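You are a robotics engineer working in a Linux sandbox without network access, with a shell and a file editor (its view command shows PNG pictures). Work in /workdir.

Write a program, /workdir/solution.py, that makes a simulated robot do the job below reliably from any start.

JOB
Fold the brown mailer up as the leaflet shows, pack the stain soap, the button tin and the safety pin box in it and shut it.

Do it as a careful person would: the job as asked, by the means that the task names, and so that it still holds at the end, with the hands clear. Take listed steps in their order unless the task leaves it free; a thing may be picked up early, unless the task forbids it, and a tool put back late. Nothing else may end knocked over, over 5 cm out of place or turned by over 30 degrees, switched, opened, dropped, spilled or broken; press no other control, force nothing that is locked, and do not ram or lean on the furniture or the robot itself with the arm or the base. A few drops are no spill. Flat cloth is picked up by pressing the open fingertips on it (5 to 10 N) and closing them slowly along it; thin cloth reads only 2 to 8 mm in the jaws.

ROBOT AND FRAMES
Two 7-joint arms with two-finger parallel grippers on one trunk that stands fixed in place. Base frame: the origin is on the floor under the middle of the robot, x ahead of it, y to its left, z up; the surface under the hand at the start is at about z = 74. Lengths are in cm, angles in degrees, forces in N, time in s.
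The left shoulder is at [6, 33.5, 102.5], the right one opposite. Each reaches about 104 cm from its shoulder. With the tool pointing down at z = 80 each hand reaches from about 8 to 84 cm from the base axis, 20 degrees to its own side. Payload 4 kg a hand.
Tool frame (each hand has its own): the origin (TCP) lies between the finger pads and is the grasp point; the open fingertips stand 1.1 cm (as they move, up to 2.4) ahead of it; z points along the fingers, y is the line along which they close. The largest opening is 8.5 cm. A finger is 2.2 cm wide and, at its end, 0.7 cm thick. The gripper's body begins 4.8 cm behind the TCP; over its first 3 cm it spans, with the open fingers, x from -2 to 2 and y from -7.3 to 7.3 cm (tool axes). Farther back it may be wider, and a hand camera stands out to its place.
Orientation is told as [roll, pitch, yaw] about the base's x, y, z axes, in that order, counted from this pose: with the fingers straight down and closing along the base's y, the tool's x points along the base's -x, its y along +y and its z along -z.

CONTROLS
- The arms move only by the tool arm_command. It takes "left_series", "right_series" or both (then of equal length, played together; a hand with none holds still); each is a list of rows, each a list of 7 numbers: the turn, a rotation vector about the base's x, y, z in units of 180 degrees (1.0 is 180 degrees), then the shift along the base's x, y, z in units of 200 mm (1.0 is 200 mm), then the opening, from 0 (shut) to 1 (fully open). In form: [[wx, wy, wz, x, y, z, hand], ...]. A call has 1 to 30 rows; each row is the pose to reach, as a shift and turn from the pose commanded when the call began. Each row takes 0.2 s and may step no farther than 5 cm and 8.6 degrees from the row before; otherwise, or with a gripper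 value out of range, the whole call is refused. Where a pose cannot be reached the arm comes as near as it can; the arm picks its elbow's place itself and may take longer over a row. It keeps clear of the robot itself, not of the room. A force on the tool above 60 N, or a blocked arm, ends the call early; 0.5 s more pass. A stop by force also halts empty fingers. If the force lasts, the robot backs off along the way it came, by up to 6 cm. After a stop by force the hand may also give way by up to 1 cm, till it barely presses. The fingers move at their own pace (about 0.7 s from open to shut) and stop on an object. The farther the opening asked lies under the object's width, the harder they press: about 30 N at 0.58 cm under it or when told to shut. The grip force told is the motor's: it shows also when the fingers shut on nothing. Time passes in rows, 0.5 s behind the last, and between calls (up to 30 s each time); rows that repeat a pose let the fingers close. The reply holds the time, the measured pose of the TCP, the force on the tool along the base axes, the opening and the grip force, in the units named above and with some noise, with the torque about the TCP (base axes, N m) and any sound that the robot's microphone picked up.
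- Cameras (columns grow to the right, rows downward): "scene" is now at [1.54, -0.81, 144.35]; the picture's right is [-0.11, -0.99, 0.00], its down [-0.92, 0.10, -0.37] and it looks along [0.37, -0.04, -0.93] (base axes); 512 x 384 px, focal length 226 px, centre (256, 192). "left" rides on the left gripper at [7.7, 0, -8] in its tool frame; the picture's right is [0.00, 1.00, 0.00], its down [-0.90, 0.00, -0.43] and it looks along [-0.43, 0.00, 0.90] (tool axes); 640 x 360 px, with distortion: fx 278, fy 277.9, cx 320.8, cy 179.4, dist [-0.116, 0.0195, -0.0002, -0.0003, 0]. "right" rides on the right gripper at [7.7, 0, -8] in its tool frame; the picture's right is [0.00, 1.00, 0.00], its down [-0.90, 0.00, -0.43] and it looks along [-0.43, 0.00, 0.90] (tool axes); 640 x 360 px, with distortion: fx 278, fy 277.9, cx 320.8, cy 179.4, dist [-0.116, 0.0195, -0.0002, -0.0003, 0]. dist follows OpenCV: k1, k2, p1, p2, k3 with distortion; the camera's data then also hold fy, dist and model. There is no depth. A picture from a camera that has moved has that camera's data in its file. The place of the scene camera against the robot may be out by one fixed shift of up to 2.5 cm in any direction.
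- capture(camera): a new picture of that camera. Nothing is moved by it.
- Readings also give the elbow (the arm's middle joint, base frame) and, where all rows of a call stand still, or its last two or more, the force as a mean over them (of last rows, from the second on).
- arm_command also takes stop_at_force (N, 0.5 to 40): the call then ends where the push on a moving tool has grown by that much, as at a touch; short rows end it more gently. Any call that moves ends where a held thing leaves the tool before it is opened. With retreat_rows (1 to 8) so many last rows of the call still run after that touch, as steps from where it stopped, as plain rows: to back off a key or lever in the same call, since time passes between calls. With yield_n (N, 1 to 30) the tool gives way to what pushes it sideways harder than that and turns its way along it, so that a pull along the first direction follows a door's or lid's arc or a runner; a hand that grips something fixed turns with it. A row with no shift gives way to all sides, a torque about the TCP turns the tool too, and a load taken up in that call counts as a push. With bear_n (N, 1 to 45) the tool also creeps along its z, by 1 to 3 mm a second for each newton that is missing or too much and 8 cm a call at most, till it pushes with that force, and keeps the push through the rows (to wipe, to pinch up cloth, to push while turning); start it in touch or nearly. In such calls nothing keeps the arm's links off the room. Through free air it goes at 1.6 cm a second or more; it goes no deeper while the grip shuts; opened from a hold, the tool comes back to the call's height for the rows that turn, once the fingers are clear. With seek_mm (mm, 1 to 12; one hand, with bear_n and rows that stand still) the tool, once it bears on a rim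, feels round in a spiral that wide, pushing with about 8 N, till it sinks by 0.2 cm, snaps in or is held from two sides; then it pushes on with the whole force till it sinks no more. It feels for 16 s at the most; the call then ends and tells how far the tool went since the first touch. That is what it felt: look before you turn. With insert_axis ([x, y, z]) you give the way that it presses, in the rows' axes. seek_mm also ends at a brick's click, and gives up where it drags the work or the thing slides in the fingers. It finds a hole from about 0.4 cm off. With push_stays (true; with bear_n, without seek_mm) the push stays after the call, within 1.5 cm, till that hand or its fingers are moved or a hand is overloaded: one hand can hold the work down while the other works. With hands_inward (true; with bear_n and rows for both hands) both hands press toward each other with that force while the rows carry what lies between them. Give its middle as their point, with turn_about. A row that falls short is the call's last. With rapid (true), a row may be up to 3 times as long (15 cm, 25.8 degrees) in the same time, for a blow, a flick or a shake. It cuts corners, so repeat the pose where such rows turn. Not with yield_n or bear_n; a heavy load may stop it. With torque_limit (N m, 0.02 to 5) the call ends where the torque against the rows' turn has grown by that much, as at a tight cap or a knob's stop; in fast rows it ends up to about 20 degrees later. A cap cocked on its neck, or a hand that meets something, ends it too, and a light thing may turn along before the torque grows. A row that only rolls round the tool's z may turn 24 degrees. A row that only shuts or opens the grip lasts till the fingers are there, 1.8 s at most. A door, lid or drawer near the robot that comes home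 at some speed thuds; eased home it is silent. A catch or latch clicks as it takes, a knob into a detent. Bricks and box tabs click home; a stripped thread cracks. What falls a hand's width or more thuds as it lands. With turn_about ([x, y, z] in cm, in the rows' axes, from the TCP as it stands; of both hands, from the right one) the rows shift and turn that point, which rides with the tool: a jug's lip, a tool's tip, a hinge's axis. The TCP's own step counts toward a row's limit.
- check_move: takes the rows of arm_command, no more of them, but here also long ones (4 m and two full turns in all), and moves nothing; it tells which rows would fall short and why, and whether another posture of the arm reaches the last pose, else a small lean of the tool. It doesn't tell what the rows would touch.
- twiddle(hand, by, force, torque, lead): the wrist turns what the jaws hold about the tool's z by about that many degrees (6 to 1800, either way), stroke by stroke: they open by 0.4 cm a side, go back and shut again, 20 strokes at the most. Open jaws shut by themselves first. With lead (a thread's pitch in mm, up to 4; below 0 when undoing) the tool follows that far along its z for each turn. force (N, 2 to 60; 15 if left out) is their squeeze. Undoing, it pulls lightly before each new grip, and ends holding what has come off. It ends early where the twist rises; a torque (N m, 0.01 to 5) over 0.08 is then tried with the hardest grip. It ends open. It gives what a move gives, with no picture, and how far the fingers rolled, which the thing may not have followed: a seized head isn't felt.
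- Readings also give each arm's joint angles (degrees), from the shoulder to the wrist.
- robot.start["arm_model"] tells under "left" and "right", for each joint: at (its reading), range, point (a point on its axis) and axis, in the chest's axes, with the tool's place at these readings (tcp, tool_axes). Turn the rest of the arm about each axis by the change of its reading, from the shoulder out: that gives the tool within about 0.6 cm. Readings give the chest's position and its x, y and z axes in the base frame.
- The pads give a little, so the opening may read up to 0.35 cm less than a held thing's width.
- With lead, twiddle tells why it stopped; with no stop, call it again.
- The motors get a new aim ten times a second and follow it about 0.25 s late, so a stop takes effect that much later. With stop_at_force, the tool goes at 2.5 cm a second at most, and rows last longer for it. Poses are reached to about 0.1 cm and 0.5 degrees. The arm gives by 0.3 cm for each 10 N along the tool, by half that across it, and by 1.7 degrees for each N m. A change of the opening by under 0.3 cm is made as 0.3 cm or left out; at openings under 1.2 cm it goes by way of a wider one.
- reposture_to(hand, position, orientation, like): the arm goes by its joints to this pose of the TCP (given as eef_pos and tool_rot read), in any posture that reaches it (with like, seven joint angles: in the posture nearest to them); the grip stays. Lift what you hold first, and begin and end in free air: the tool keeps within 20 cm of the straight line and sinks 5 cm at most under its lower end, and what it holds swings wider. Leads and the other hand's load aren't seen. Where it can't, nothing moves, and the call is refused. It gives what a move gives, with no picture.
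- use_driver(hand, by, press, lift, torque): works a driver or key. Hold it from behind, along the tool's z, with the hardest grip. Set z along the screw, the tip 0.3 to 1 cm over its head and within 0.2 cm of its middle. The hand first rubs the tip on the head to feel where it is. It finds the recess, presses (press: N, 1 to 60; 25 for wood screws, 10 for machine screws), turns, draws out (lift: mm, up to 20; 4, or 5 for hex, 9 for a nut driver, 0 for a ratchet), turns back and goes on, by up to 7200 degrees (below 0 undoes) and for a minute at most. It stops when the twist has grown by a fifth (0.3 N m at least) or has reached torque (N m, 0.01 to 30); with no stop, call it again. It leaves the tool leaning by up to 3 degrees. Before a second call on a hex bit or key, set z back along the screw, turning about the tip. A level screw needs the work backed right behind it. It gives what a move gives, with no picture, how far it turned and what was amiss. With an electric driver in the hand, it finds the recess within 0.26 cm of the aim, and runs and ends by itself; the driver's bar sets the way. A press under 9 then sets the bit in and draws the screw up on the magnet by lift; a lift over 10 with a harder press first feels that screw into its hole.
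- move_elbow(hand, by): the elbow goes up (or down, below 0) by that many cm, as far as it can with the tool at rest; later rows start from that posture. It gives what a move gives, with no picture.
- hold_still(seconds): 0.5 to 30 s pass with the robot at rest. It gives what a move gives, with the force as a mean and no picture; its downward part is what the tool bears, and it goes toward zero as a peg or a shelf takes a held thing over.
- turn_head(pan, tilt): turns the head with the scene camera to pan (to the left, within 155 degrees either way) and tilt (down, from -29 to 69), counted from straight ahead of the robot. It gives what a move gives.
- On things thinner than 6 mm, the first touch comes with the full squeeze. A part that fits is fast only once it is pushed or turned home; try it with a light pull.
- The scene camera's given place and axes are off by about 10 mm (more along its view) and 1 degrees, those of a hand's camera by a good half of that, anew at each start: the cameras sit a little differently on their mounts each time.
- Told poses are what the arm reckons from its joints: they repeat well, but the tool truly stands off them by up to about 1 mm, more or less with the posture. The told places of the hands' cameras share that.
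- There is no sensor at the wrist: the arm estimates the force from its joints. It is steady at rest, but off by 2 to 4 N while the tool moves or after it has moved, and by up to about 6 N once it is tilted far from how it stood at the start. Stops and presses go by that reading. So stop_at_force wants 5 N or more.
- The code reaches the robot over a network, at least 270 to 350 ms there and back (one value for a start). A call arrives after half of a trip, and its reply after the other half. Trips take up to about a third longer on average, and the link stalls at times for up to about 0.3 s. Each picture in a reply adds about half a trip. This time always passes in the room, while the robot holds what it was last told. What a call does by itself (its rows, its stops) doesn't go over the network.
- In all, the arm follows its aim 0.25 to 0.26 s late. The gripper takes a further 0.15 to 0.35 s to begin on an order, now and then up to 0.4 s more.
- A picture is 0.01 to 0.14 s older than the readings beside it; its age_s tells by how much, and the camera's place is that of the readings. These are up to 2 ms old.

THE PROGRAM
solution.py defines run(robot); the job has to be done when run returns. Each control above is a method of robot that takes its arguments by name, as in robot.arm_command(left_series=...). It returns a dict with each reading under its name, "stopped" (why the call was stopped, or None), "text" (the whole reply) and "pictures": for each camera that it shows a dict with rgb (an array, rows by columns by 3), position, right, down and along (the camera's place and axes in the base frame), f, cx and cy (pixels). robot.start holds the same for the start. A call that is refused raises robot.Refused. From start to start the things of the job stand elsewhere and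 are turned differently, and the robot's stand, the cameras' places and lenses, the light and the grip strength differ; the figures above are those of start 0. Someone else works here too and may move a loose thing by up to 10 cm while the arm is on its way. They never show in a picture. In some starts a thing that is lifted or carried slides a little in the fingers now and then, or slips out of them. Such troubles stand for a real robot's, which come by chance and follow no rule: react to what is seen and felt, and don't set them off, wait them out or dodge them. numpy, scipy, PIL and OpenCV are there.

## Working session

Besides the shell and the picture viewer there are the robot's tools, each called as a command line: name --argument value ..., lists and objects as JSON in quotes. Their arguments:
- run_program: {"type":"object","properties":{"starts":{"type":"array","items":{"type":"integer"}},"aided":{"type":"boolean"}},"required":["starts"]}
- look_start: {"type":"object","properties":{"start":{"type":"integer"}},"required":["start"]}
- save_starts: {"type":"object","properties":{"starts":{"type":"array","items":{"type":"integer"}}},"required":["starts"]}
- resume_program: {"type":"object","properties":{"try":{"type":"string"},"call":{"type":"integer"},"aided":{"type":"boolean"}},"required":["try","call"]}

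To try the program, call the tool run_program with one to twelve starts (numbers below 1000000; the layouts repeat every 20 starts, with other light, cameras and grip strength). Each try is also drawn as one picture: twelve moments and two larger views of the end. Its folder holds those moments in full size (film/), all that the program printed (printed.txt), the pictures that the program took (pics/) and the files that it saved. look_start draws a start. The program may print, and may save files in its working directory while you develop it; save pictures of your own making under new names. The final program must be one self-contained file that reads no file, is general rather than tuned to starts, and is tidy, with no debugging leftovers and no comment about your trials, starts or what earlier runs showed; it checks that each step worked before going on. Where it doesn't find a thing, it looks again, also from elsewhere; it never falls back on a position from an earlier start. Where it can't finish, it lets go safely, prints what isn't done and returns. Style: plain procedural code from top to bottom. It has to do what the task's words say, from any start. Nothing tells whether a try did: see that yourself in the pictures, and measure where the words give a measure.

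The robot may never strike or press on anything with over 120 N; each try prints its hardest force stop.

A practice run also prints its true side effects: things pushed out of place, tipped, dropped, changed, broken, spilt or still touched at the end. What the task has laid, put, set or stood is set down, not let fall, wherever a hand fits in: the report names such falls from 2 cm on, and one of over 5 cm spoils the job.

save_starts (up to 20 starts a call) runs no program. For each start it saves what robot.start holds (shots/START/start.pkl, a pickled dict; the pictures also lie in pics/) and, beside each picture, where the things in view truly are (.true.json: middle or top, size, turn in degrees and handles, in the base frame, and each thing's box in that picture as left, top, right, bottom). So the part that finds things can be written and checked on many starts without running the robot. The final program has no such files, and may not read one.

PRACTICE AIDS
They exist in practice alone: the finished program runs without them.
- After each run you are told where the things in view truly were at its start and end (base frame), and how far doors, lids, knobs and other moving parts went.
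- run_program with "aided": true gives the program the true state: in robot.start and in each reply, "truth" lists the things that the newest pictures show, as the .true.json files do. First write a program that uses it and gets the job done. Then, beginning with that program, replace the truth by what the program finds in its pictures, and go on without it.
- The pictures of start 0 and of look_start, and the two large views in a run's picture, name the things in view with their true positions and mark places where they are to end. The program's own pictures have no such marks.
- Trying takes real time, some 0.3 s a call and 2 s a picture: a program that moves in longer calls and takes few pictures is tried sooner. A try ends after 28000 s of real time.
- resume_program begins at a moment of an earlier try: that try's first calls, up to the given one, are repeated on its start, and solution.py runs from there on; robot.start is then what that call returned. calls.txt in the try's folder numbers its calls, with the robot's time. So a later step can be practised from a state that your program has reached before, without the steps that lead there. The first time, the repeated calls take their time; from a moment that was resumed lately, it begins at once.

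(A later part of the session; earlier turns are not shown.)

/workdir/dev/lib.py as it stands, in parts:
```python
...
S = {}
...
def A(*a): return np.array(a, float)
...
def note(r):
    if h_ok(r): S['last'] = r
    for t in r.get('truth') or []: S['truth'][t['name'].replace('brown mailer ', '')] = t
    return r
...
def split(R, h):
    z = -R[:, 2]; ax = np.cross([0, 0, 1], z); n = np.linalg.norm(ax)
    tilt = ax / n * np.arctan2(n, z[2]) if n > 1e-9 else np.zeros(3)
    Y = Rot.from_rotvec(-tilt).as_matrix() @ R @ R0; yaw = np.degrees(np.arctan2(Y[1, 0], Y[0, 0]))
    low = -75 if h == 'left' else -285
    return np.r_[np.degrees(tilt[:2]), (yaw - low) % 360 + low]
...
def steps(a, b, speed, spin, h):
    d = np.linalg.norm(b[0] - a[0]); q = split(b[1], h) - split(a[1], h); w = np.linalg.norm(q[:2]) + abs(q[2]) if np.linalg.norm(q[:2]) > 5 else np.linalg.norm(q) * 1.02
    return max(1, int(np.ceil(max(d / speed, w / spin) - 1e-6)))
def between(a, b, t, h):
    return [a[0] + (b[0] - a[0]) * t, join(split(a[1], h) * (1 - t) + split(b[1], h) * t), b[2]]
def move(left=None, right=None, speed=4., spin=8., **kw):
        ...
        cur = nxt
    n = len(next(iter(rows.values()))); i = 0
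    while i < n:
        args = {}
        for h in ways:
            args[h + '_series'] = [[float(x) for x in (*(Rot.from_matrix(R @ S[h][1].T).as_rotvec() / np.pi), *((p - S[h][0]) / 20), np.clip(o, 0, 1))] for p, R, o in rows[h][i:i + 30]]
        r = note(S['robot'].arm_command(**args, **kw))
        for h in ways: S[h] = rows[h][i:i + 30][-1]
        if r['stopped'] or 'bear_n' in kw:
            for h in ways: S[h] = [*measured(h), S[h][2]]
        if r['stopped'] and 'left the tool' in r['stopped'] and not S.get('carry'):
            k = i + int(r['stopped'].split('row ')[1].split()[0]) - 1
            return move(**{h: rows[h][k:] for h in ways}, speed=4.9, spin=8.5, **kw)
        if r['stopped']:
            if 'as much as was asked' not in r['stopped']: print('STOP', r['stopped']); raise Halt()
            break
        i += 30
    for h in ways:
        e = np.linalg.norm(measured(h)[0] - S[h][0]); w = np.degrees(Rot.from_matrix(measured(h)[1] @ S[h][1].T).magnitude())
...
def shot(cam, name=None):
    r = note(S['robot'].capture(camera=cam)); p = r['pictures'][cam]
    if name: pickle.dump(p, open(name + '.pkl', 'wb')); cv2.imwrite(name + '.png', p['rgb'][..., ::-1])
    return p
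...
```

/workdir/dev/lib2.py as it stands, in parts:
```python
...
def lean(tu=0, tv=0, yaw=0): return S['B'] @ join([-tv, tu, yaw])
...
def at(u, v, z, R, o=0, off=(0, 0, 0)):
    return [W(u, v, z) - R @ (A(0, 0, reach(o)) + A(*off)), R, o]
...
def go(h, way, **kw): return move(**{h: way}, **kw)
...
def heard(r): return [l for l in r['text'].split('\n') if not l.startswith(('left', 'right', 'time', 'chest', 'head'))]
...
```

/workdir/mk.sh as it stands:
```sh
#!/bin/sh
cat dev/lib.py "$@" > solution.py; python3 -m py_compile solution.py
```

```bash
cd /workdir && cat dev/e25.py && cat dev/e21.py && cat dev/geo.py && cat dev/arm.py && cat dev/vis.py && cat mont.py && tail -40 runs/048_start15/printed.txt | cut -c1-400 && tail -30 runs/048_start15/calls.txt | cut -c1-200
```

```text
def main(robot):
    shot('scene'); shot('left'); set_box()
    go('left', [at(-3, 8, 14, lean(0, 0, 270), .3)])
    front_hold(1); ang('held', 'scene')
    tuck_fold()
    go('right', [at(4, -22, 22, lean(0, -48, -110), 0)])
    wing(-1)
    front_free(1); go('left', [at(-3, 20, 18, lean(0, 20, 180), 0)])
    shot('scene'); shot('right'); set_box()
    go('right', [at(-5, -16, 16, lean(0, -8, -200), .3)])
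    front_hold(-1); wing(1); front_free(-1); ang('end', 'scene', 'left', 'right')
def seat(s, g, st):
    h = 'left' if s > 0 else 'right'
    R = lean(0, 0, 270 if s > 0 else -90); go(h, [g(9, 3), at(-1.5, s * 8.9, 9, R, 0)] + [at(-1.5, s * 8.9, 8, R, 0)] * 3)
    st('press', go(h, [at(-1.5, s * 8.9, 5.5, R, 0)] * 3, speed=.5)); st('up', go(h, [at(-1.5, s * 8.9, 9, R, 0)]))
def main(robot):
    set_box()
    RL = lean(-3, 10, 270); RR = lean(0, -10, 0)
    go('left', [at(-2.5, 5, 14, lean(0, 0, 200), .25), at(-.5, 6, 14, RL, .25)]); press('left', -.5, 5.5, RL, .25, 1.2)
    side_up(-1)
    go('left', [at(-.5, 6, 16, RL, .25), at(0, 22, 18, lean(0, 0, 200), 0), at(0, 24.5, 16, lean(0, 0, 90), 0)])
    shot('scene'); set_box()
    go('right', [at(-1, -3, 18, RR, .4)]); press('right', -1, -3, RR, .4, 1.2)
    side_up(1)
    draw('right', 16); ang('free', 'scene', 'left', 'right')
    shot('scene'); set_box()
    go('right', [at(0, -20, 20, lean(0, -30, 0), .8)])
    go('left', [at(0, 20, 20, lean(0, 0, 270), .8)])
    ear_hold(1, 270)
    g, st = roll2(-1, 0, 0, 0)
    go('left', [[S['left'][0] + A(0, 0, 1), None, .3]] * 3); rise('left', 12)
    seat(-1, g, st); shot('scene'); set_box()
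    go('right', [g(9, 3), g(2, 3)] + [g(2, 0)] * 5); ang('held', 'scene', 'left'); set_box()
    g, st = roll2(1, 180, -15, -.5); go('right', [[None, None, .35]] * 4); rise('right', 9); go('right', [at(-3, -20, 16, lean(0, 0, 0), 0)]); seat(1, g, st); ang('end', 'scene')
import numpy as np, cv2
from scipy.spatial.transform import Rotation as Rot
exec(open('dev/lib.py').read()); exec(open('dev/lib2.py').read())
S['c']=A(0,0,0); S['B']=np.eye(3)
PTS={}
for n,(_,_,_,P) in PAN.items():
    P=np.array(P,np.float32); g=np.mgrid[P[:,0].min():P[:,0].max():.3,P[:,1].min():P[:,1].max():.3].reshape(2,-1).T
    g=[q for q in g if cv2.pointPolygonTest(P,(float(q[0]),float(q[1])),False)>=0]
    for a,b in zip(P,np.roll(P,-1,0)): g+=list(np.linspace(a,b,int(np.linalg.norm(b-a)/.15)+2))
    PTS[n]=np.c_[np.array(g),np.full(len(g),.15)]
def cloud(ang):
    F=frames(ang); return {n:PTS[n]@F[n][0].T+F[n][1] for n in PAN}
def boxd(Q,lo,hi):
    d=np.maximum(np.array(lo)-Q,Q-np.array(hi)); return np.linalg.norm(np.maximum(d,0),axis=1)+np.minimum(d.max(1),0)
def polyd(Q,P):
    P=np.array(P,float); a=P; b=np.roll(P,-1,0); e=b-a; w=Q[:,None]-a; t=np.clip((w*e).sum(2)/(e*e).sum(1),0,1); d=np.linalg.norm(w-t[...,None]*e,axis=2).min(1)
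    c=e[:,0]*w[...,1]-e[:,1]*w[...,0]; return np.where((c>=0).all(1)|(c<=0).all(1),-d,d)
def prism(Q,P,hx):
    d=np.c_[polyd(np.c_[abs(Q[:,1]),Q[:,2]],P),abs(Q[:,0])-hx]; return np.linalg.norm(np.maximum(d,0),axis=1)+np.minimum(d.max(1),0)
def parts(X,pose):
    p,R,o=pose; Q=(X-p)@R; Q[:,2]=2.37-Q[:,2]; w=o*4.25; s=2.37-reach(o); r=np.hypot(Q[:,0],Q[:,1])
    ky=np.interp(o,[0,.5,1],[6.3,6.8,7.0]); ks=np.interp(o,[0,.5,1],[8.7,10,11.2])
    cyl=lambda rad,a,b:(lambda d:np.linalg.norm(np.maximum(d,0),axis=1)+np.minimum(d.max(1),0))(np.c_[r-rad,np.maximum(a-Q[:,2],Q[:,2]-b)])
    return {'pad':prism(Q,[(w,s),(w+.65,s),(w+.9,s+.6),(w,s+.6)],1.05),'finger':prism(Q,[(w,s+.6),(w+.9,s+.6),(w+3.05,s+4.4),(w+3.05,s+5.4),(w,s+4.4)],1.25),
     'link':prism(Q,[(w,s+4.4),(w+3.05,s+4.8),(ky,ks),(3.5,11.5),(1,10)],1.9),'palm':boxd(Q,(-2,-3,7.15),(2,3,11)),'body':cyl(3.8,10.4,16),'cam':boxd(Q,(3,-1.7,10.7),(9.7,1.7,14)),
     'box':boxd(Q,(-5.5,-2.5,10.7),(-3,2.5,14.4)),'bar':boxd(Q,(3,-4.7,16),(7.8,4.7,19.5)),'wrist':cyl(4.7,16,36)}
TABLE=np.c_[np.mgrid[-40:50:.7,-50:50:.7].reshape(2,-1).T,np.zeros(129*143)]
def clear(pose,ang,lim=1.,tag='',table=True):
    C=cloud(ang); out=[]
    if table: C['table']=TABLE
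    for n,X in C.items():
        for k,d in parts(X,pose).items():
            if d.min()<lim+(0 if n!='table' else 1.5*(k not in('pad','finger'))): out.append((round(d.min()-(.15 if n!='table' else 0),1),k,n))
    wr=pose[0]-pose[1][:,2]*31
    print(tag,'wrist',wr.round(0),' '.join(f'{k}-{n}:{d}' for d,k,n in sorted(out)))
import numpy as np, pickle
from scipy.spatial.transform import Rotation as Rot
from scipy.optimize import least_squares
AM=pickle.load(open('/workdir/shots/15/start.pkl','rb'))['arm_model']; CH=np.array([0,0,102.49])
def fk(h,q):
    m=AM[h]; R=np.eye(3); t=np.zeros(3); P=[]
    for a,p,q0,qi in zip(m['axis'],m['point'],m['at'],q):
        a=np.array(a)/np.linalg.norm(a); p=np.array(p); P.append(R@p+t+CH)
        r=Rot.from_rotvec(a*np.radians(qi-q0)).as_matrix(); t=R@(p-r@p)+t; R=R@r
    return R@np.array(m['tcp'])+t+CH, R@np.array(m['tool_axes']).T, P
def ik(h,p,R,swivel=15,q0=None):
    s=1 if h=='left' else -1
    def res(q):
        pp,RR,P=fk(h,q); d=P[5]-P[1]; d/=np.linalg.norm(d); up=np.array([0,0,1.])-d*d[2]; up/=np.linalg.norm(up); l=np.cross(up,d)
        e=P[3]-P[1]; sw=np.degrees(np.arctan2(s*e@l,e@up))
        return np.r_[pp-p,Rot.from_matrix(RR@R.T).as_rotvec()*30,(sw-swivel)*.1]
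    best=None
    for q7 in (140,0,-140):
        r=least_squares(res,np.array(q0 if q0 is not None else AM[h]['at'][:6]+[q7],float),x_scale=50)
        if best is None or r.cost<best.cost: best=r
        if r.cost<1e-4: break
    q=(best.x+180)%360-180
    return q,best.cost
import numpy as np, cv2, pickle
def project(p, P):
    P = np.asarray(P, float); d = P - p['position']
    z = d @ p['along']; x = d @ p['right'] / z; y = d @ p['down'] / z
    if 'dist' in p:
        k1, k2, p1, p2, k3 = p['dist']; r2 = x * x + y * y; k = 1 + r2 * (k1 + r2 * (k2 + r2 * k3))
        x, y = x * k + 2 * p1 * x * y + p2 * (r2 + 2 * x * x), y * k + p1 * (r2 + 2 * y * y) + 2 * p2 * x * y
    return np.stack([p['cx'] + p['f'] * x, p['cy'] + p.get('fy', p['f']) * y], -1)
def rect(p, c, yaw, ur, vr, z, s):
    a = np.radians(yaw); U = np.array([np.cos(a), np.sin(a), 0]); V = np.array([-np.sin(a), np.cos(a), 0])
    u = ur[1] - np.arange(int((ur[1] - ur[0]) * s)) / s; v = vr[1] - np.arange(int((vr[1] - vr[0]) * s)) / s
    P = np.array([c[0], c[1], z]) + u[:, None, None] * U + v[None, :, None] * V
    m = project(p, P).astype(np.float32) - .5
    return cv2.remap(np.ascontiguousarray(p['rgb'][..., ::-1]), m[..., 0], m[..., 1], cv2.INTER_CUBIC)
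def grid(im, ur, vr, s):
    for u in range(int(ur[0]), int(ur[1]) + 1):
        y = int(round((ur[1] - u) * s)); cv2.putText(im, str(u), (2, y + 4), 0, .4, (0, 0, 255))
        for v in range(int(vr[0]), int(vr[1]) + 1):
            x = int(round((vr[1] - v) * s)); cv2.circle(im, (x, y), 1, (255, 0, 0), -1)
            if u == int(ur[0]) + 1: cv2.putText(im, str(v), (x - 8, y + 15), 0, .4, (0, 0, 255))
    return im
import sys,cv2,glob,numpy as np
run=sorted(glob.glob('runs/*'))[-1] if sys.argv[1]=='-' else glob.glob(f'runs/{sys.argv[1]}*')[0]
fs=[]
for a in sys.argv[2:] or ['pics/*.png']:
    fs+=[f for f in sorted(glob.glob(f'{run}/{a}')) if '/pics/000_' not in f]
ims=[]
for f in fs:
    a=cv2.imread(f)
    if 'left' in f or 'right' in f: a=a[::-1,::-1]
    s=min(640/a.shape[1],400/a.shape[0]) if len(fs)<=9 else min(480/a.shape[1],300/a.shape[0])
    a=cv2.resize(a,None,fx=s,fy=s,interpolation=cv2.INTER_AREA); cv2.putText(a,f.split('/')[-1][:-4],(4,16),0,.55,(0,0,255),2); ims.append(a)
H=max(a.shape[0] for a in ims); Wd=max(a.shape[1] for a in ims); n=(2 if len(ims)<=4 else 3) if len(ims)<=9 else 4; n=min(n,len(ims))
o=np.zeros((H*((len(ims)+n-1)//n),Wd*n,3),np.uint8)
for i,a in enumerate(ims): o[i//n*H:i//n*H+a.shape[0],i%n*Wd:i%n*Wd+a.shape[1]]=a
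cv2.imwrite('v/m.png',o); print(run,len(ims))
held: F=90 B=89 LID=-4 Lfe=90 Lbe=90 Lo=90 Lt=90 Li=89 Rfe=90 Rt=86 Ri=94 box[-0.1  0.   0.2] y-90.0 tilt0 | L[-5.74  4.02  3.23] F[-1. -1.  5.] R[ -3.   -19.88  16.01] F[ 0.  0. -2.]
on: F=90 B=89 LID=-4 T=-1 Lfe=90 Lbe=90 Lo=90 Lt=90 Li=89 Rfe=90 Rt=86 Ri=94 box[-0.1  0.   0.2] y-90.0 tilt0 | L[-5.74  4.04  3.23] F[-0. -3.  1.] R[ 7.11 -5.63 20.94] F[ 4. -1. -1.]
pinch w0.26 f28.2 []: F=90 B=89 LID=-5 T=-0 Lo=90 Lt=90 Li=89 Rt=86 Ri=94 box[-0.1  0.   0.1] y-90.0 tilt0 | L[-5.73  4.04  3.23] F[-0. -2.  1.] R[ 7.11 -5.65 20.94] F[ 5. -1.  0.]
40 w0.33 f29.2 []: F=90 B=89 LID=-3 T=38 Lbe=90 Lo=90 Lt=90 Li=89 Rt=86 Ri=94 box[0.  0.  0.2] y-90.0 tilt0 | L[-5.64  4.04  3.24] F[ 1. -2.  0.] R[ 4.61 -5.62 20.38] F[3. 2. 2.]
90 w0.26 f28.9 []: F=90 B=89 LID=-4 T=90 Lbe=90 Lo=90 Lt=90 Li=89 Ro=90 Rt=86 Ri=94 box[0.  0.  0.2] y-90.0 tilt0 | L[-5.69  4.05  3.23] F[ 0. -2.  0.] R[ 3.1  -5.64 17.69] F[4. 3. 1.]
120 w0.26 f28.7 []: F=90 B=89 LID=-4 T=120 Lbe=90 Lo=90 Lt=90 Li=89 Ro=90 Rt=86 Ri=94 Rw=-8 box[0.  0.1 0.2] y-90.0 tilt0 | L[-5.66  4.07  3.23] F[ 1. -1.  2.] R[ 3.42 -5.64 15.87] F[1. 2. 0.]
SHORT right 0.7 8.0 [-31.0, 125.9, -102.4, 107.6, 72.1, 30.8, 175.5] ['right hand out of reach, approached as far as the arm can: row 7 (row 7: joint 2, 7 at its end (1 is at the shoulder); short by 0.5 cm and 4.0 degrees)']
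142 w0.33 f29.0 []: F=90 B=88 LID=-2 T=133 Lbe=90 Lo=90 Lt=90 Li=89 Ro=90 Rt=86 Ri=94 Rw=-21 box[0.  0.  0.2] y-90.0 tilt0 | L[-5.65  4.03  3.26] F[ 2. -2.  2.] R[ 3.79 -5.57 15.24] F[ 2.  0. -0.]
SHORT right 0.7 7.7 [-32.4, 110.4, -91.6, 110.7, 52.2, 16.3, 115.0] []
SHORT right 0.7 7.6 [-48.8, 115.9, -97.3, 111.6, 46.0, 35.8, 121.2] []
off: F=90 B=90 LID=-2 Lbe=90 Lo=90 Lt=90 Li=89 Ro=90 Rt=86 Ri=94 Rw=-8 box[-0.1  0.   0.2] y-90.0 tilt0 | L[-5.73  4.04  3.23] F[-0.  1. -1.] R[  2.99 -17.58  19.32] F[ 4.  2. -0.]
SHORT right 0.7 7.4 [-44.5, 52.6, -78.1, 106.5, 8.2, 39.6, 40.0] []
SHORT right 0.7 7.7 [-21.3, 60.8, -59.2, 104.5, 8.1, 15.9, 29.9] []
SHORT right 0.7 7.7 [-21.4, 58.3, -59.3, 112.5, 7.4, 9.1, 28.6] []
Rw 28: F=90 B=91 LID=9 T=62 Lbe=90 Lo=90 Lt=90 Li=89 Ro=90 Rt=86 Ri=94 Rw=18 box[-0.2  0.   0.2] y-90.0 tilt1 | L[-5.84  4.1   3.22] F[-3. -0.  0.] R[  4.71 -11.08  10.65] F[ 8. -2. -1.]
SHORT right 0.6 7.7 [-19.7, 58.4, -58.0, 116.8, 7.3, 3.4, 28.1] []
Rw 70: F=90 B=91 LID=9 T=62 Lo=90 Lt=90 Ro=90 Rt=86 Ri=94 Rw=58 box[-0.2  0.   0.2] y-90.0 tilt0 | L[-5.79  4.05  3.22] F[-3. -1.  1.] R[  2.24 -10.35   9.41] F[ 4. -2. -1.]
SHORT right 0.7 7.7 [-12.2, 57.1, -56.3, 112.1, 5.1, 3.7, 25.4] []
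Rw 147: F=90 B=90 LID=-5 T=63 Lo=90 Lt=90 Rbe=90 Ro=90 Rt=86 Ri=94 Rw=143 box[0.  0.1 0.2] y-89.0 tilt0 | L[-5.66  4.06  3.23] F[ 1. -0.  0.] R[ 3.03 -5.72 10.26] F[ 1. -1. -1.]
SHORT right 0.7 7.7 [-43.1, 52.1, -72.3, 118.3, 6.9, 22.2, 30.5] []
rel: F=90 B=90 LID=-5 Lo=90 Lt=90 Li=89 Rbe=90 Ro=90 Rt=86 Ri=94 Rw=78 box[-0.1  0.   0.2] y-90.0 tilt0 | L[-5.71  4.02  3.23] F[-0. -1.  1.] R[  1.55 -20.85  17.52] F[ 2. -1. -2.]
SHORT right 0.7 7.7 [23.7, 22.9, -21.5, 103.8, 3.0, 48.6, -72.8] []
SHORT right 0.7 7.7 [50.6, 41.6, -1.4, 96.2, -5.6, 35.9, -145.0] []
SHORT right 0.7 7.7 [50.7, 41.5, -1.3, 96.2, -5.5, 35.8, -145.0] []
STOP stopped in row 5 (left hand): the arm was blocked (upper arm on something outside); the commanded pose is now the measured one
265 495.2 s arm_command
266 495.6 s capture
267 496.2 s capture
268 499.2 s arm_command
269 501.9 s arm_command
270 502.3 s capture
271 502.9 s capture
272 507.3 s arm_command
273 509.6 s arm_command
274 511.6 s arm_command
275 511.9 s capture
276 512.5 s capture
277 515.1 s arm_command
278 515.4 s capture
279 516.0 s capture
280 519.6 s arm_command
281 520.0 s capture
282 520.5 s capture
283 524.1 s arm_command
284 524.5 s capture
285 524.9 s capture
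286 527.1 s arm_command
287 528.5 s arm_command
288 532.8 s arm_command
289 533.1 s capture
290 533.7 s capture
291 537.7 s arm_command
292 541.1 s arm_command
293 543.5 s arm_command
294 546.4 s arm_command
```

```bash
cd /workdir && ls runs/048_start15 runs/048_start15/film; ls runs/048_start15/pics | tail -5; cat dev/e1*.py | head -0; ls dev
```

```text
runs/048_start15:
calls.txt
film
film.png
pics
printed.txt
solution.py

runs/048_start15/film:
00_222s.png
01_262s.png
02_291s.png
03_347s.png
04_408s.png
05_458s.png
06_470s.png
07_481s.png
08_492s.png
09_512s.png
10_520s.png
11_547s.png
333_right.png
337_scene.json
337_scene.png
338_right.json
338_right.png
arm.py
e1.py
e10.py
e11.py
e12.py
e13.py
e14.py
e15.py
e16.py
e17.py
e18.py
e19.py
e2.py
e20.py
e21.py
e22.py
e23.py
e24.py
e25.py
e3.py
e4.py
e5.py
e6.py
e7.py
e8.py
e9.py
geo.py
lib.py
lib2.py
st.py
vis.py
```

View /workdir/runs/048_start15/film.png

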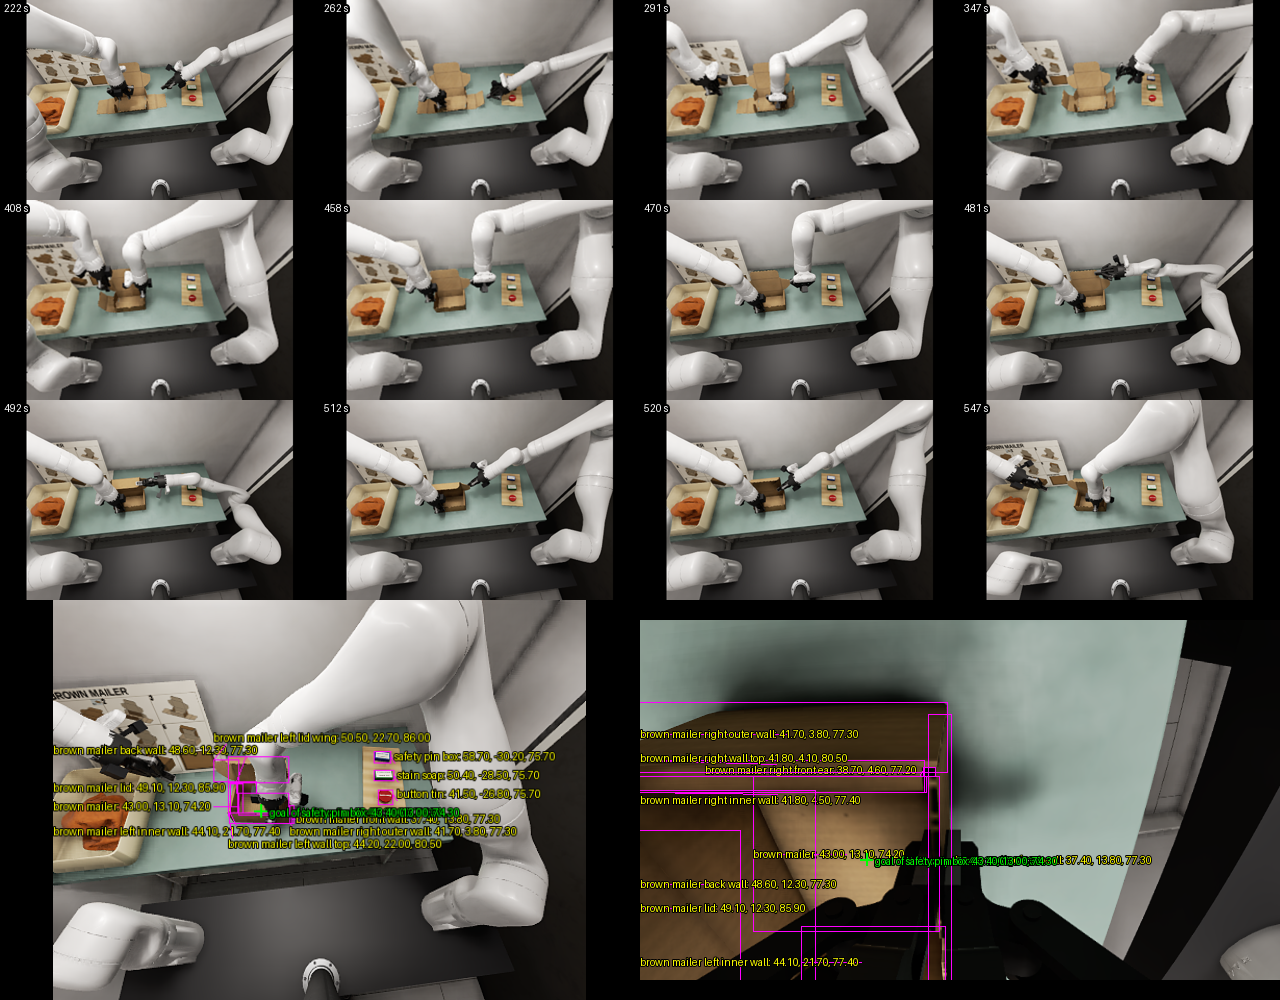

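```bash
cd /workdir && python3 -c "
import pickle,numpy as np
s=pickle.load(open('shots/15/start.pkl','rb'))
for h in ('left','right'):
    m=s['arm_model'][h]; print(h,m['range'],m['at']); print(np.round(m['point'],1)); print(np.round(m['axis'],2))
print(s.keys())
"; cat runs/048_start15/pics/337_scene.json | head -c 1500
```

```text
left [[-175.0, 175.0], [-126.0, 126.0], [-175.0, 175.0], [2.0, 145.0], [-175.0, 175.0], [-117.0, 117.0], [-175.0, 175.0]] [18.99, 24.37, -21.71, 78.53, 8.99, 78.74, 139.38]
[[  6.   33.  -12.8]
 [  6.2  33.5   0. ]
 [ 14.6  31.3  19.2]
 [ 22.4  28.   38.4]
 [ 37.5  14.2  34.5]
 [ 45.4   7.4  32.4]
 [ 45.4   7.4  15.7]]
[[ 0.    0.   -1.  ]
 [ 0.33  0.95  0.  ]
 [ 0.39 -0.13  0.91]
 [ 0.62  0.77 -0.15]
 [ 0.74 -0.64 -0.19]
 [ 0.65  0.76  0.  ]
 [ 0.    0.   -1.  ]]
right [[-175.0, 175.0], [-126.0, 126.0], [-175.0, 175.0], [2.0, 145.0], [-175.0, 175.0], [-117.0, 117.0], [-175.0, 175.0]] [-37.67, 33.37, -78.41, 84.64, 32.63, 88.11, 140.25]
[[  6.  -33.  -12.8]
 [  5.7 -33.4   0. ]
 [ 14.4 -41.   17.6]
 [ 23.3 -47.6  35.5]
 [ 39.  -33.9  35.2]
 [ 47.1 -27.2  34.8]
 [ 47.1 -27.1  18.1]]
[[ 0.    0.    1.  ]
 [ 0.61  0.79  0.  ]
 [-0.44  0.34 -0.84]
 [-0.52  0.66  0.54]
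 [-0.77 -0.64  0.03]
 [-0.64  0.77 -0.  ]
 [-0.   -0.    1.  ]]
dict_keys(['stopped', 'text', 'time_s', 'left_eef_pos', 'left_tool_rot', 'left_wrist_force', 'left_moment', 'left_gripper_width', 'left_gripper_force', 'left_joint angles', 'left_elbow', 'right_eef_pos', 'right_tool_rot', 'right_wrist_force', 'right_moment', 'right_gripper_width', 'right_gripper_force', 'right_joint angles', 'right_elbow', 'chest position', 'chest axes', 'head pan, tilt', 'pictures', 'arm_model'])
{"position": [3.29, -1.11, 145.72], "right": [-0.1238, -0.9923, 0.0], "down": [-0.8445, 0.1053, -0.525], "along": [0.521, -0.065, -0.8511], "f": 236.4, "cx": 256.0, "cy": 192.0, "age_s": 0.116}
```

```bash
cd /workdir && python3 - <<'E'
s=open('dev/lib.py').read()
s=s.replace("if r['stopped'] or 'bear_n' in kw:","if r['stopped'] or 'bear_n' in kw or 'out of reach' in r['text']:")
s=s.replace("""        if r['stopped'] and 'left the tool'""","""        if 'out of reach' in r['text']: print('REACH', [l for l in r['text'].split('\\n') if 'out of reach' in l])
        if r['stopped'] and 'left the tool'""")
open('dev/lib.py','w').write(s)
E
cat > dev/e26.py <<'E'
def main(robot):
    print(robot.start['text'])
    robot.turn_head(pan=70, tilt=30); shot('scene')
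    robot.turn_head(pan=-70, tilt=30); shot('scene')
    robot.turn_head(pan=140, tilt=30); shot('scene')
    robot.turn_head(pan=-140, tilt=30); shot('scene')
E
./mk.sh dev/lib2.py dev/st.py dev/e26.py
```

```text
(no output)
```

resume_program --try "048_start15" --call 294 --aided true

```text
start 15: the program ran to its end; ended at 562 s after 8 calls; force stops 0; side effects: kit box front is still touched; picture: runs/049_start15/film.png
truly, at the start (base frame, cm): brown mailer middle [37.6, 12.8, 74.1], turned -92.0 degrees; stain soap middle [50.4, -28.5, 75.7], turned -97.0 degrees; brown mailer inside top [38.0, 12.8, 74.3], turned -92.0 degrees; button tin middle [41.5, -26.8, 75.7], turned -101.0 degrees; safety pin box middle [58.7, -30.2, 75.7], turned -106.0 degrees; brown mailer back wall middle [46.4, 12.6, 74.1], turned to -0.0 degrees (shut 90.0, open 0.0); brown mailer right back ear middle [46.0, 1.1, 74.1], turned to 0.0 degrees (shut 90.0, open 0.0); brown mailer right outer wall middle [37.3, 0.3, 74.1], turned to -0.0 degrees (shut 90.0, open 0.0); brown mailer lid middle [55.1, 12.4, 74.1], turned to -0.0 degrees (shut 90.0, open 0.0); brown mailer right lid wing middle [54.8, 1.8, 74.1], turned to 0.0 degrees (shut 90.0, open 0.0); goods board middle [50.4, -28.5, 74.4], turned -101.0 degrees; brown mailer right wall top middle [37.2, -3.2, 74.1], turned to 0.0 degrees (shut 90.0, open 0.0); brown mailer right inner wall middle [37.1, -6.6, 74.1], turned to 0.0 degrees (shut 90.0, open 0.0); brown mailer left back ear middle [46.6, 24.1, 74.1], turned to 0.0 degrees (shut 90.0, open 0.0); brown mailer front wall middle [28.8, 13.1, 74.1], turned to 0.0 degrees (shut 90.0, open 0.0); brown mailer right front ear middle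 [28.6, 1.6, 74.1], turned to -0.0 degrees (shut 90.0, open 0.0)
truly, at the end (base frame, cm): brown mailer middle [43.0, 13.1, 74.2], turned -98.0 degrees; brown mailer inside top [43.4, 13.0, 74.3], turned -98.0 degrees; brown mailer front wall middle [37.4, 13.8, 77.3], turned to 90.2 degrees (shut 90.0, open 0.0); brown mailer right front ear middle [38.7, 4.6, 77.2], turned to 89.5 degrees (shut 90.0, open 0.0); brown mailer right wall top middle [41.8, 4.1, 80.5], turned to 85.7 degrees (shut 90.0, open 0.0); brown mailer right inner wall middle [41.8, 4.5, 77.4], turned to 93.6 degrees (shut 90.0, open 0.0); brown mailer right outer wall middle [41.7, 3.8, 77.3], turned to 89.6 degrees (shut 90.0, open 0.0); brown mailer back wall middle [48.6, 12.3, 77.3], turned to 89.7 degrees (shut 90.0, open 0.0); brown mailer lid middle [49.1, 12.3, 85.9], turned to -4.3 degrees (shut 90.0, open 0.0); brown mailer left inner wall middle [44.1, 21.7, 77.4], turned to 89.2 degrees (shut 90.0, open 0.0); brown mailer left wall top middle [44.2, 22.0, 80.5], turned to 90.1 degrees (shut 90.0, open 0.0); brown mailer left outer wall middle [44.2, 22.4, 77.3], turned to 89.6 degrees (shut 90.0, open 0.0); brown mailer left lid wing middle [50.5, 22.7, 86.0], turned to -0.2 degrees (shut 90.0, open 0.0); mailer leaflet middle [67.5, 49.0, 88.3], turned -90.0 degrees
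truly, parts that move: brown mailer back wall turns from 90 (shut) to 0 (open) degrees: -0 at the start, -0 to 91.2 on the way, 89.7 at the end; brown mailer right back ear turns from 90 (shut) to 0 (open) degrees: 0 at the start, 0 to 0 on the way, 0 at the end; brown mailer right outer wall turns from 90 (shut) to 0 (open) degrees: -0 at the start, -0 to 89.6 on the way, 89.6 at the end; brown mailer lid turns from 90 (shut) to 0 (open) degrees: -0 at the start, -5.4 to -0 on the way, -4.3 at the end; brown mailer right lid wing turns from 90 (shut) to 0 (open) degrees: 0 at the start, -21.3 to 143.3 on the way, 77.6 at the end; brown mailer right wall top turns from 90 (shut) to 0 (open) degrees: 0 at the start, 0 to 85.7 on the way, 85.7 at the end; brown mailer right inner wall turns from 90 (shut) to 0 (open) degrees: 0 at the start, 0 to 93.6 on the way, 93.6 at the end; brown mailer left back ear turns from 90 (shut) to 0 (open) degrees: 0 at the start, 0 to 89.5 on the way, 89.5 at the end
time_s: 546.4
left_eef_pos: [43.53, 35.12, 94.08]
left_tool_rot: [26.0, 8.4, 166.2]
left_wrist_force: [0.2, -0.4, 0.8]
left_moment: [0.04, 0.16, 0.11]
left_gripper_width: 0.0
left_gripper_force: 28.2
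left_joint angles: [-69.4, 64.2, -96.9, 105.5, -138.1, -72.2, 161.8]
left_elbow: [18.02, 68.69, 121.31]
right_eef_pos: [36.83, 9.58, 80.08]
right_tool_rot: [0.2, -7.8, 82.3]
right_wrist_force: [0.8, 0.5, -1.3]
right_moment: [-0.19, -0.08, -0.04]
right_gripper_width: 0.26
right_gripper_force: 29.5
right_joint angles: [50.6, 41.5, -1.4, 96.2, -5.6, 35.8, -145.0]
right_elbow: [24.11, -11.8, 134.0]
left joints allow a turn about the tool's z of: [40.0, -360.0]
the left upper arm leant on something, up to 105 N
chest position: [-0.01, -0.06, 102.48]
chest axes: [[1.0, 0.0, 0.0002], [0.0, 1.0, 0.0005], [-0.0002, -0.0005, 1.0]]
head pan, tilt: [-7.1, 58.3]
hardest press of base, trunk or arm so far: 102 N
stops so far: 1
stopped in row 5 (left hand): the arm was blocked (upper arm on something outside); the commanded pose is now the measured one
```

```bash
cd /workdir && python3 mont.py 049 'pics/*scene.png'
```

```text
runs/049_start15 4
```

View /workdir/v/m.png

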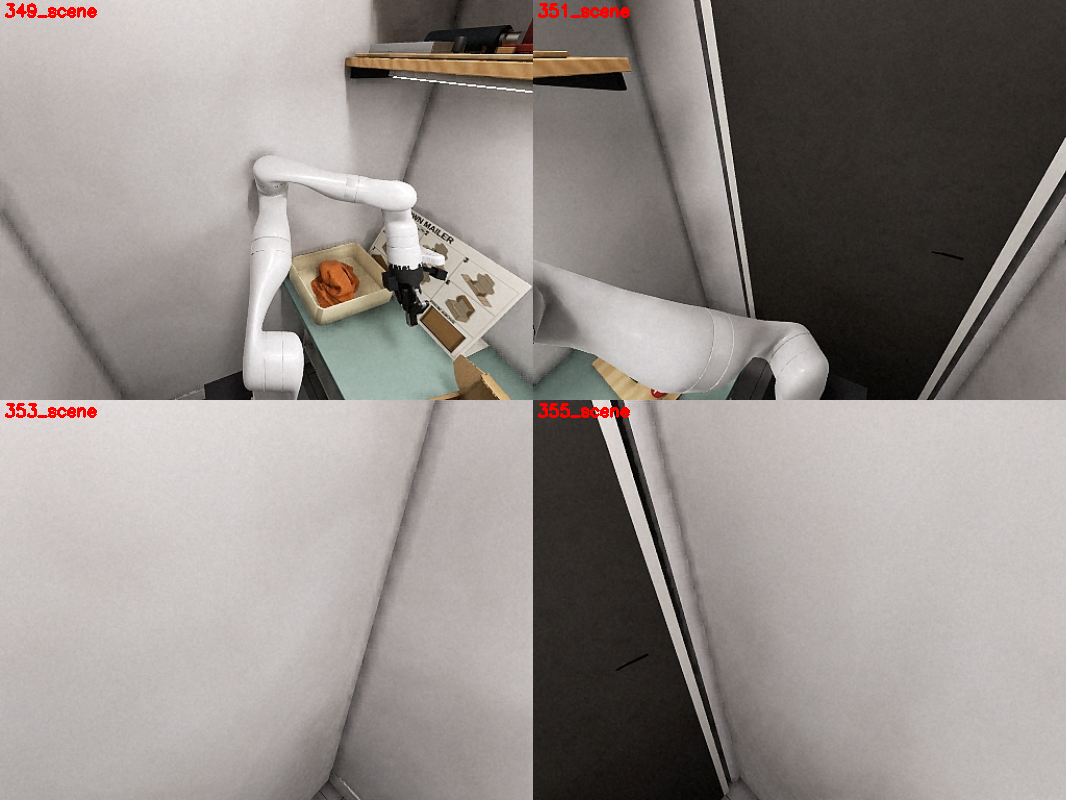

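```bash
cd /workdir && cat > dev/e27.py <<'E'
def q(tag, h='left'):
    r = S['last']; print(tag, r['time_s'], np.round(r[h + '_joint angles']).astype(int), np.round(r[h + '_elbow']))
def main(robot):
    S['c'] = A(44, 0, 74); S['B'] = np.eye(3)
    go('right', [at(0, -35, 30, lean(0, 0, 0))]); q('start')
    go('left', [at(0, 10, 20, lean(0, 0, 125))]); q('yaw125')
    for l in (15, 30, 45): go('left', [at(0, 5, 12, lean(0, l, 125))]); q(f'lean{l}')
    note(robot.move_elbow(hand='left', by=15)); q('elbow up'); print(heard(S['last']))
    go('left', [[None, None, None]] * 20); q('still')
    for k in range(3):
        go('left', [at(0, 14, 6, lean(0, 45, 125))]); q('out')
        go('left', [at(0, 5, 12, lean(0, 45, 125))]); q('in')
    go('left', [at(0, 5, 12, lean(0, 0, 125))]); q('lean0')
    go('left', [at(0, 5, 12, lean(0, 30, 125))]); q('lean30')
    go('left', [at(0, 5, 12, lean(0, 0, 125))]); q('lean0')
    for y in (180, 230, 270, 180, 90, 45, 90): go('left', [at(0, 5, 12, lean(0, 0, y))]); q(f'yaw{y}')
    note(robot.move_elbow(hand='left', by=15)); q('elbow up')
    note(robot.move_elbow(hand='left', by=-3)); q('elbow down')
    note(robot.move_elbow(hand='left', by=15)); q('elbow up')
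E
./mk.sh dev/lib2.py dev/st.py dev/e27.py
```

```text
(no output)
```

run_program --starts '[15]' --aided true

```text
start 15: the program ran to its end; ended at 57 s after 26 calls; force stops 0; side effects: none; picture: runs/050_start15/film.png
truly, at the start (base frame, cm): brown mailer middle [37.6, 12.8, 74.1], turned -92.0 degrees; stain soap middle [50.4, -28.5, 75.7], turned -97.0 degrees; brown mailer inside top [38.0, 12.8, 74.3], turned -92.0 degrees; button tin middle [41.5, -26.8, 75.7], turned -101.0 degrees; safety pin box middle [58.7, -30.2, 75.7], turned -106.0 degrees; brown mailer back wall middle [46.4, 12.6, 74.1], turned to -0.0 degrees (shut 90.0, open 0.0); brown mailer right back ear middle [46.0, 1.1, 74.1], turned to 0.0 degrees (shut 90.0, open 0.0); brown mailer right outer wall middle [37.3, 0.3, 74.1], turned to -0.0 degrees (shut 90.0, open 0.0); brown mailer lid middle [55.1, 12.4, 74.1], turned to -0.0 degrees (shut 90.0, open 0.0); brown mailer right lid wing middle [54.8, 1.8, 74.1], turned to 0.0 degrees (shut 90.0, open 0.0); goods board middle [50.4, -28.5, 74.4], turned -101.0 degrees; brown mailer right wall top middle [37.2, -3.2, 74.1], turned to 0.0 degrees (shut 90.0, open 0.0); brown mailer right inner wall middle [37.1, -6.6, 74.1], turned to 0.0 degrees (shut 90.0, open 0.0); brown mailer left back ear middle [46.6, 24.1, 74.1], turned to 0.0 degrees (shut 90.0, open 0.0); brown mailer front wall middle [28.8, 13.1, 74.1], turned to 0.0 degrees (shut 90.0, open 0.0); brown mailer right front ear middle [28.6, 1.6, 74.1], turned to -0.0 degrees (shut 90.0, open 0.0)
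truly, at the end (base frame, cm): brown mailer middle [37.6, 12.8, 74.1], turned -92.0 degrees; stain soap middle [50.4, -28.5, 75.7], turned -97.0 degrees; brown mailer inside top [38.0, 12.8, 74.3], turned -92.0 degrees; button tin middle [41.5, -26.8, 75.7], turned -101.0 degrees; safety pin box middle [58.7, -30.2, 75.7], turned -106.0 degrees; brown mailer right back ear middle [46.0, 1.1, 74.1], turned to 0.0 degrees (shut 90.0, open 0.0); brown mailer back wall middle [46.4, 12.6, 74.1], turned to -0.0 degrees (shut 90.0, open 0.0); brown mailer right outer wall middle [37.3, 0.3, 74.1], turned to -0.0 degrees (shut 90.0, open 0.0); brown mailer right wall top middle [37.2, -3.2, 74.1], turned to 0.0 degrees (shut 90.0, open 0.0); brown mailer right lid wing middle [54.8, 1.8, 74.1], turned to 0.0 degrees (shut 90.0, open 0.0); brown mailer lid middle [55.1, 12.4, 74.1], turned to -0.0 degrees (shut 90.0, open 0.0); brown mailer right inner wall middle [37.1, -6.6, 74.1], turned to 0.0 degrees (shut 90.0, open 0.0); brown mailer right front ear middle [28.6, 1.6, 74.1], turned to -0.0 degrees (shut 90.0, open 0.0); brown mailer front wall middle [28.8, 13.1, 74.1], turned to 0.0 degrees (shut 90.0, open 0.0); brown mailer left back ear middle [46.6, 24.1, 74.1], turned to 0.0 degrees (shut 90.0, open 0.0); brown mailer tuck flap middle [63.3, 12.1, 74.1], turned to -0.0 degrees (shut 90.0, open 0.0)
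truly, parts that move: brown mailer back wall turns from 90 (shut) to 0 (open) degrees: -0 at the start, -0 to -0 on the way, -0 at the end; brown mailer right back ear turns from 90 (shut) to 0 (open) degrees: 0 at the start, 0 to 0 on the way, 0 at the end; brown mailer right outer wall turns from 90 (shut) to 0 (open) degrees: -0 at the start, -0 to -0 on the way, -0 at the end; brown mailer lid turns from 90 (shut) to 0 (open) degrees: -0 at the start, -0 to -0 on the way, -0 at the end; brown mailer right lid wing turns from 90 (shut) to 0 (open) degrees: 0 at the start, 0 to 0 on the way, 0 at the end; brown mailer right wall top turns from 90 (shut) to 0 (open) degrees: 0 at the start, 0 to 0 on the way, 0 at the end; brown mailer right inner wall turns from 90 (shut) to 0 (open) degrees: 0 at the start, 0 to 0 on the way, 0 at the end; brown mailer left back ear turns from 90 (shut) to 0 (open) degrees: 0 at the start, 0 to 0 on the way, 0 at the end
start 1.3 [ 19  24 -22  78   9  79 139] [ 22.  28. 141.]
yaw125 5.4 [34 22  3 94 -1 64 25] [ 20.  25. 141.]
lean15 6.8 [ 24  28  -3 105 -18  41  41] [ 24.  25. 140.]
lean30 8.2 [ -1  31 -25 112 -30  32  61] [ 28.  34. 139.]
lean45 9.5 [-24  43 -45 117 -38  25  79] [ 32.  45. 133.]
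elbow up 11.6 [ -6  35 -17 118 -63  40 102] [ 30.  36. 137.]
[]
still 16.5 [ -6  36 -17 118 -63  40 102] [ 30.  36. 137.]
out 17.9 [-17  44 -14 119 -60  41 116] [ 34.  42. 133.]
in 19.4 [ -5  35 -16 118 -63  40 102] [ 30.  36. 137.]
out 20.8 [-17  44 -14 119 -61  42 116] [ 34.  42. 133.]
in 23.0 [ -6  36 -17 118 -63  40 101] [ 30.  36. 137.]
out 25.2 [-17  44 -14 119 -60  42 116] [ 34.  42. 133.]
in 27.5 [ -6  36 -17 118 -63  40 102] [ 30.  36. 137.]
lean0 29.8 [ 53  33  26  96 -17  55  34] [ 20.  15. 138.]
lean30 32.3 [ 14  29  -3 113 -46  39  75] [ 26.  28. 139.]
lean0 34.0 [ 52  33  24  96 -16  54  33] [ 21.  15. 138.]
yaw180 36.4 [ 60  35  37  96 -25  57 -14] [ 19.  12. 137.]
yaw230 38.7 [ 67  39  50  97 -34  61 -56] [ 17.   9. 135.]
yaw270 40.7 [ 73  43  61  97 -41  65 -90] [ 16.   6. 133.]
yaw180 44.0 [ 60  35  36  97 -24  56 -15] [ 19.  12. 137.]
yaw90 47.2 [45 32 13 96 -9 53 62] [ 22.  18. 138.]
yaw45 49.3 [ 37  32   2  95  -1  53 100] [ 24.  20. 138.]
yaw90 51.3 [45 32 14 96 -9 54 62] [ 22.  18. 138.]
elbow up 52.4 [45 32 14 96 -9 54 62] [ 22.  18. 138.]
elbow down 54.7 [ 66  38  47  97 -32  60  82] [ 17.   9. 135.]
elbow up 56.8 [ 50  32  21  96 -14  54  66] [ 21.  16. 138.]
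```

```bash
cd /workdir && cat > dev/kin.py <<'E'
import numpy as np, pickle
from scipy.spatial.transform import Rotation as Rot
AM=pickle.load(open('/workdir/shots/15/start.pkl','rb'))['arm_model']; CH=np.array([0,0,102.49])
def rodr(a,t):
    K=np.array([[0,-a[2],a[1]],[a[2],0,-a[0]],[-a[1],a[0],0]]); return np.eye(3)+np.sin(t)*K+(1-np.cos(t))*K@K
def fkj(h,q):
    m=AM[h]; R=np.eye(3); t=np.zeros(3); P=[]; Z=[]
    for a,p,q0,qi in zip(m['axis'],m['point'],m['at'],q):
        a=np.array(a)/np.linalg.norm(a); p=np.array(p); P.append(R@p+t+CH); Z.append(R@a)
        r=rodr(a,np.radians(qi-q0)); t=R@(p-r@p)+t; R=R@r
    p=R@np.array(m['tcp'])+t+CH; P=np.array(P); Z=np.array(Z)
    return p,R@np.array(m['tool_axes']).T,P,np.vstack([np.cross(Z,p-P).T,Z.T*30])
def track(h,q,p,R,w=np.ones(7)):
    q=np.array(q,float)
    for i in range(30):
        pp,RR,P,J=fkj(h,q); e=np.r_[p-pp,Rot.from_matrix(R@RR.T).as_rotvec()*30]
        if np.linalg.norm(e)<.02: break
        e*=min(1,2/np.linalg.norm(e)); Jw=J*w
        q+=np.degrees(w*(Jw.T@np.linalg.solve(Jw@Jw.T+np.eye(6)*.5,e)))
    return q,P
E
cat > /tmp/t.py <<'E'
exec(open('dev/kin.py').read()); exec(open('dev/lib.py').read()); exec(open('dev/lib2.py').read())
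S['c']=A(44,0,74); S['B']=np.eye(3)
for w in (np.ones(7),):
  q=np.array(AM['left']['at']); cur=[*fkj('left',q)[:2],1]
  for tag,g in [('yaw125',at(0,10,20,lean(0,0,125)))]+[(l,at(0,5,12,lean(0,l,125))) for l in (15,30,45)]+[('up',None),('out',at(0,14,6,lean(0,45,125))),('lean0',at(0,5,12,lean(0,0,125))),('180',at(0,5,12,lean(0,0,180))),('270',at(0,5,12,lean(0,0,270)))]:
    if g is None: q=A(-6,35,-17,118,-63,40,102); continue
    n=steps(cur,g,4,8,'left')
    for k in range(n): q,P=track('left',q,*between(cur,g,(k+1)/n,'left')[:2],w)
    cur=g; print(tag,q.round(),P[3].round())
E
python3 /tmp/t.py
```

```text
yaw125 [35. 23.  5. 94. -2. 64. 26.] [ 20.  24. 141.]
15 [ 25.  28.  -3. 105. -18.  41.  41.] [ 24.  25. 140.]
30 [  4.  30. -17. 113. -37.  34.  67.] [ 27.  32. 139.]
45 [-16.  39. -32. 117. -53.  32.  93.] [ 31.  41. 135.]
out [-17.  44. -14. 119. -60.  42. 116.] [ 34.  42. 133.]
lean0 [ 49.  32.  20.  96. -13.  54.  30.] [ 21.  16. 138.]
180 [ 58.  34.  34.  96. -22.  56. -16.] [ 19.  13. 137.]
270 [ 71.  42.  57.  97. -39.  64. -92.] [ 16.   6. 134.]
```

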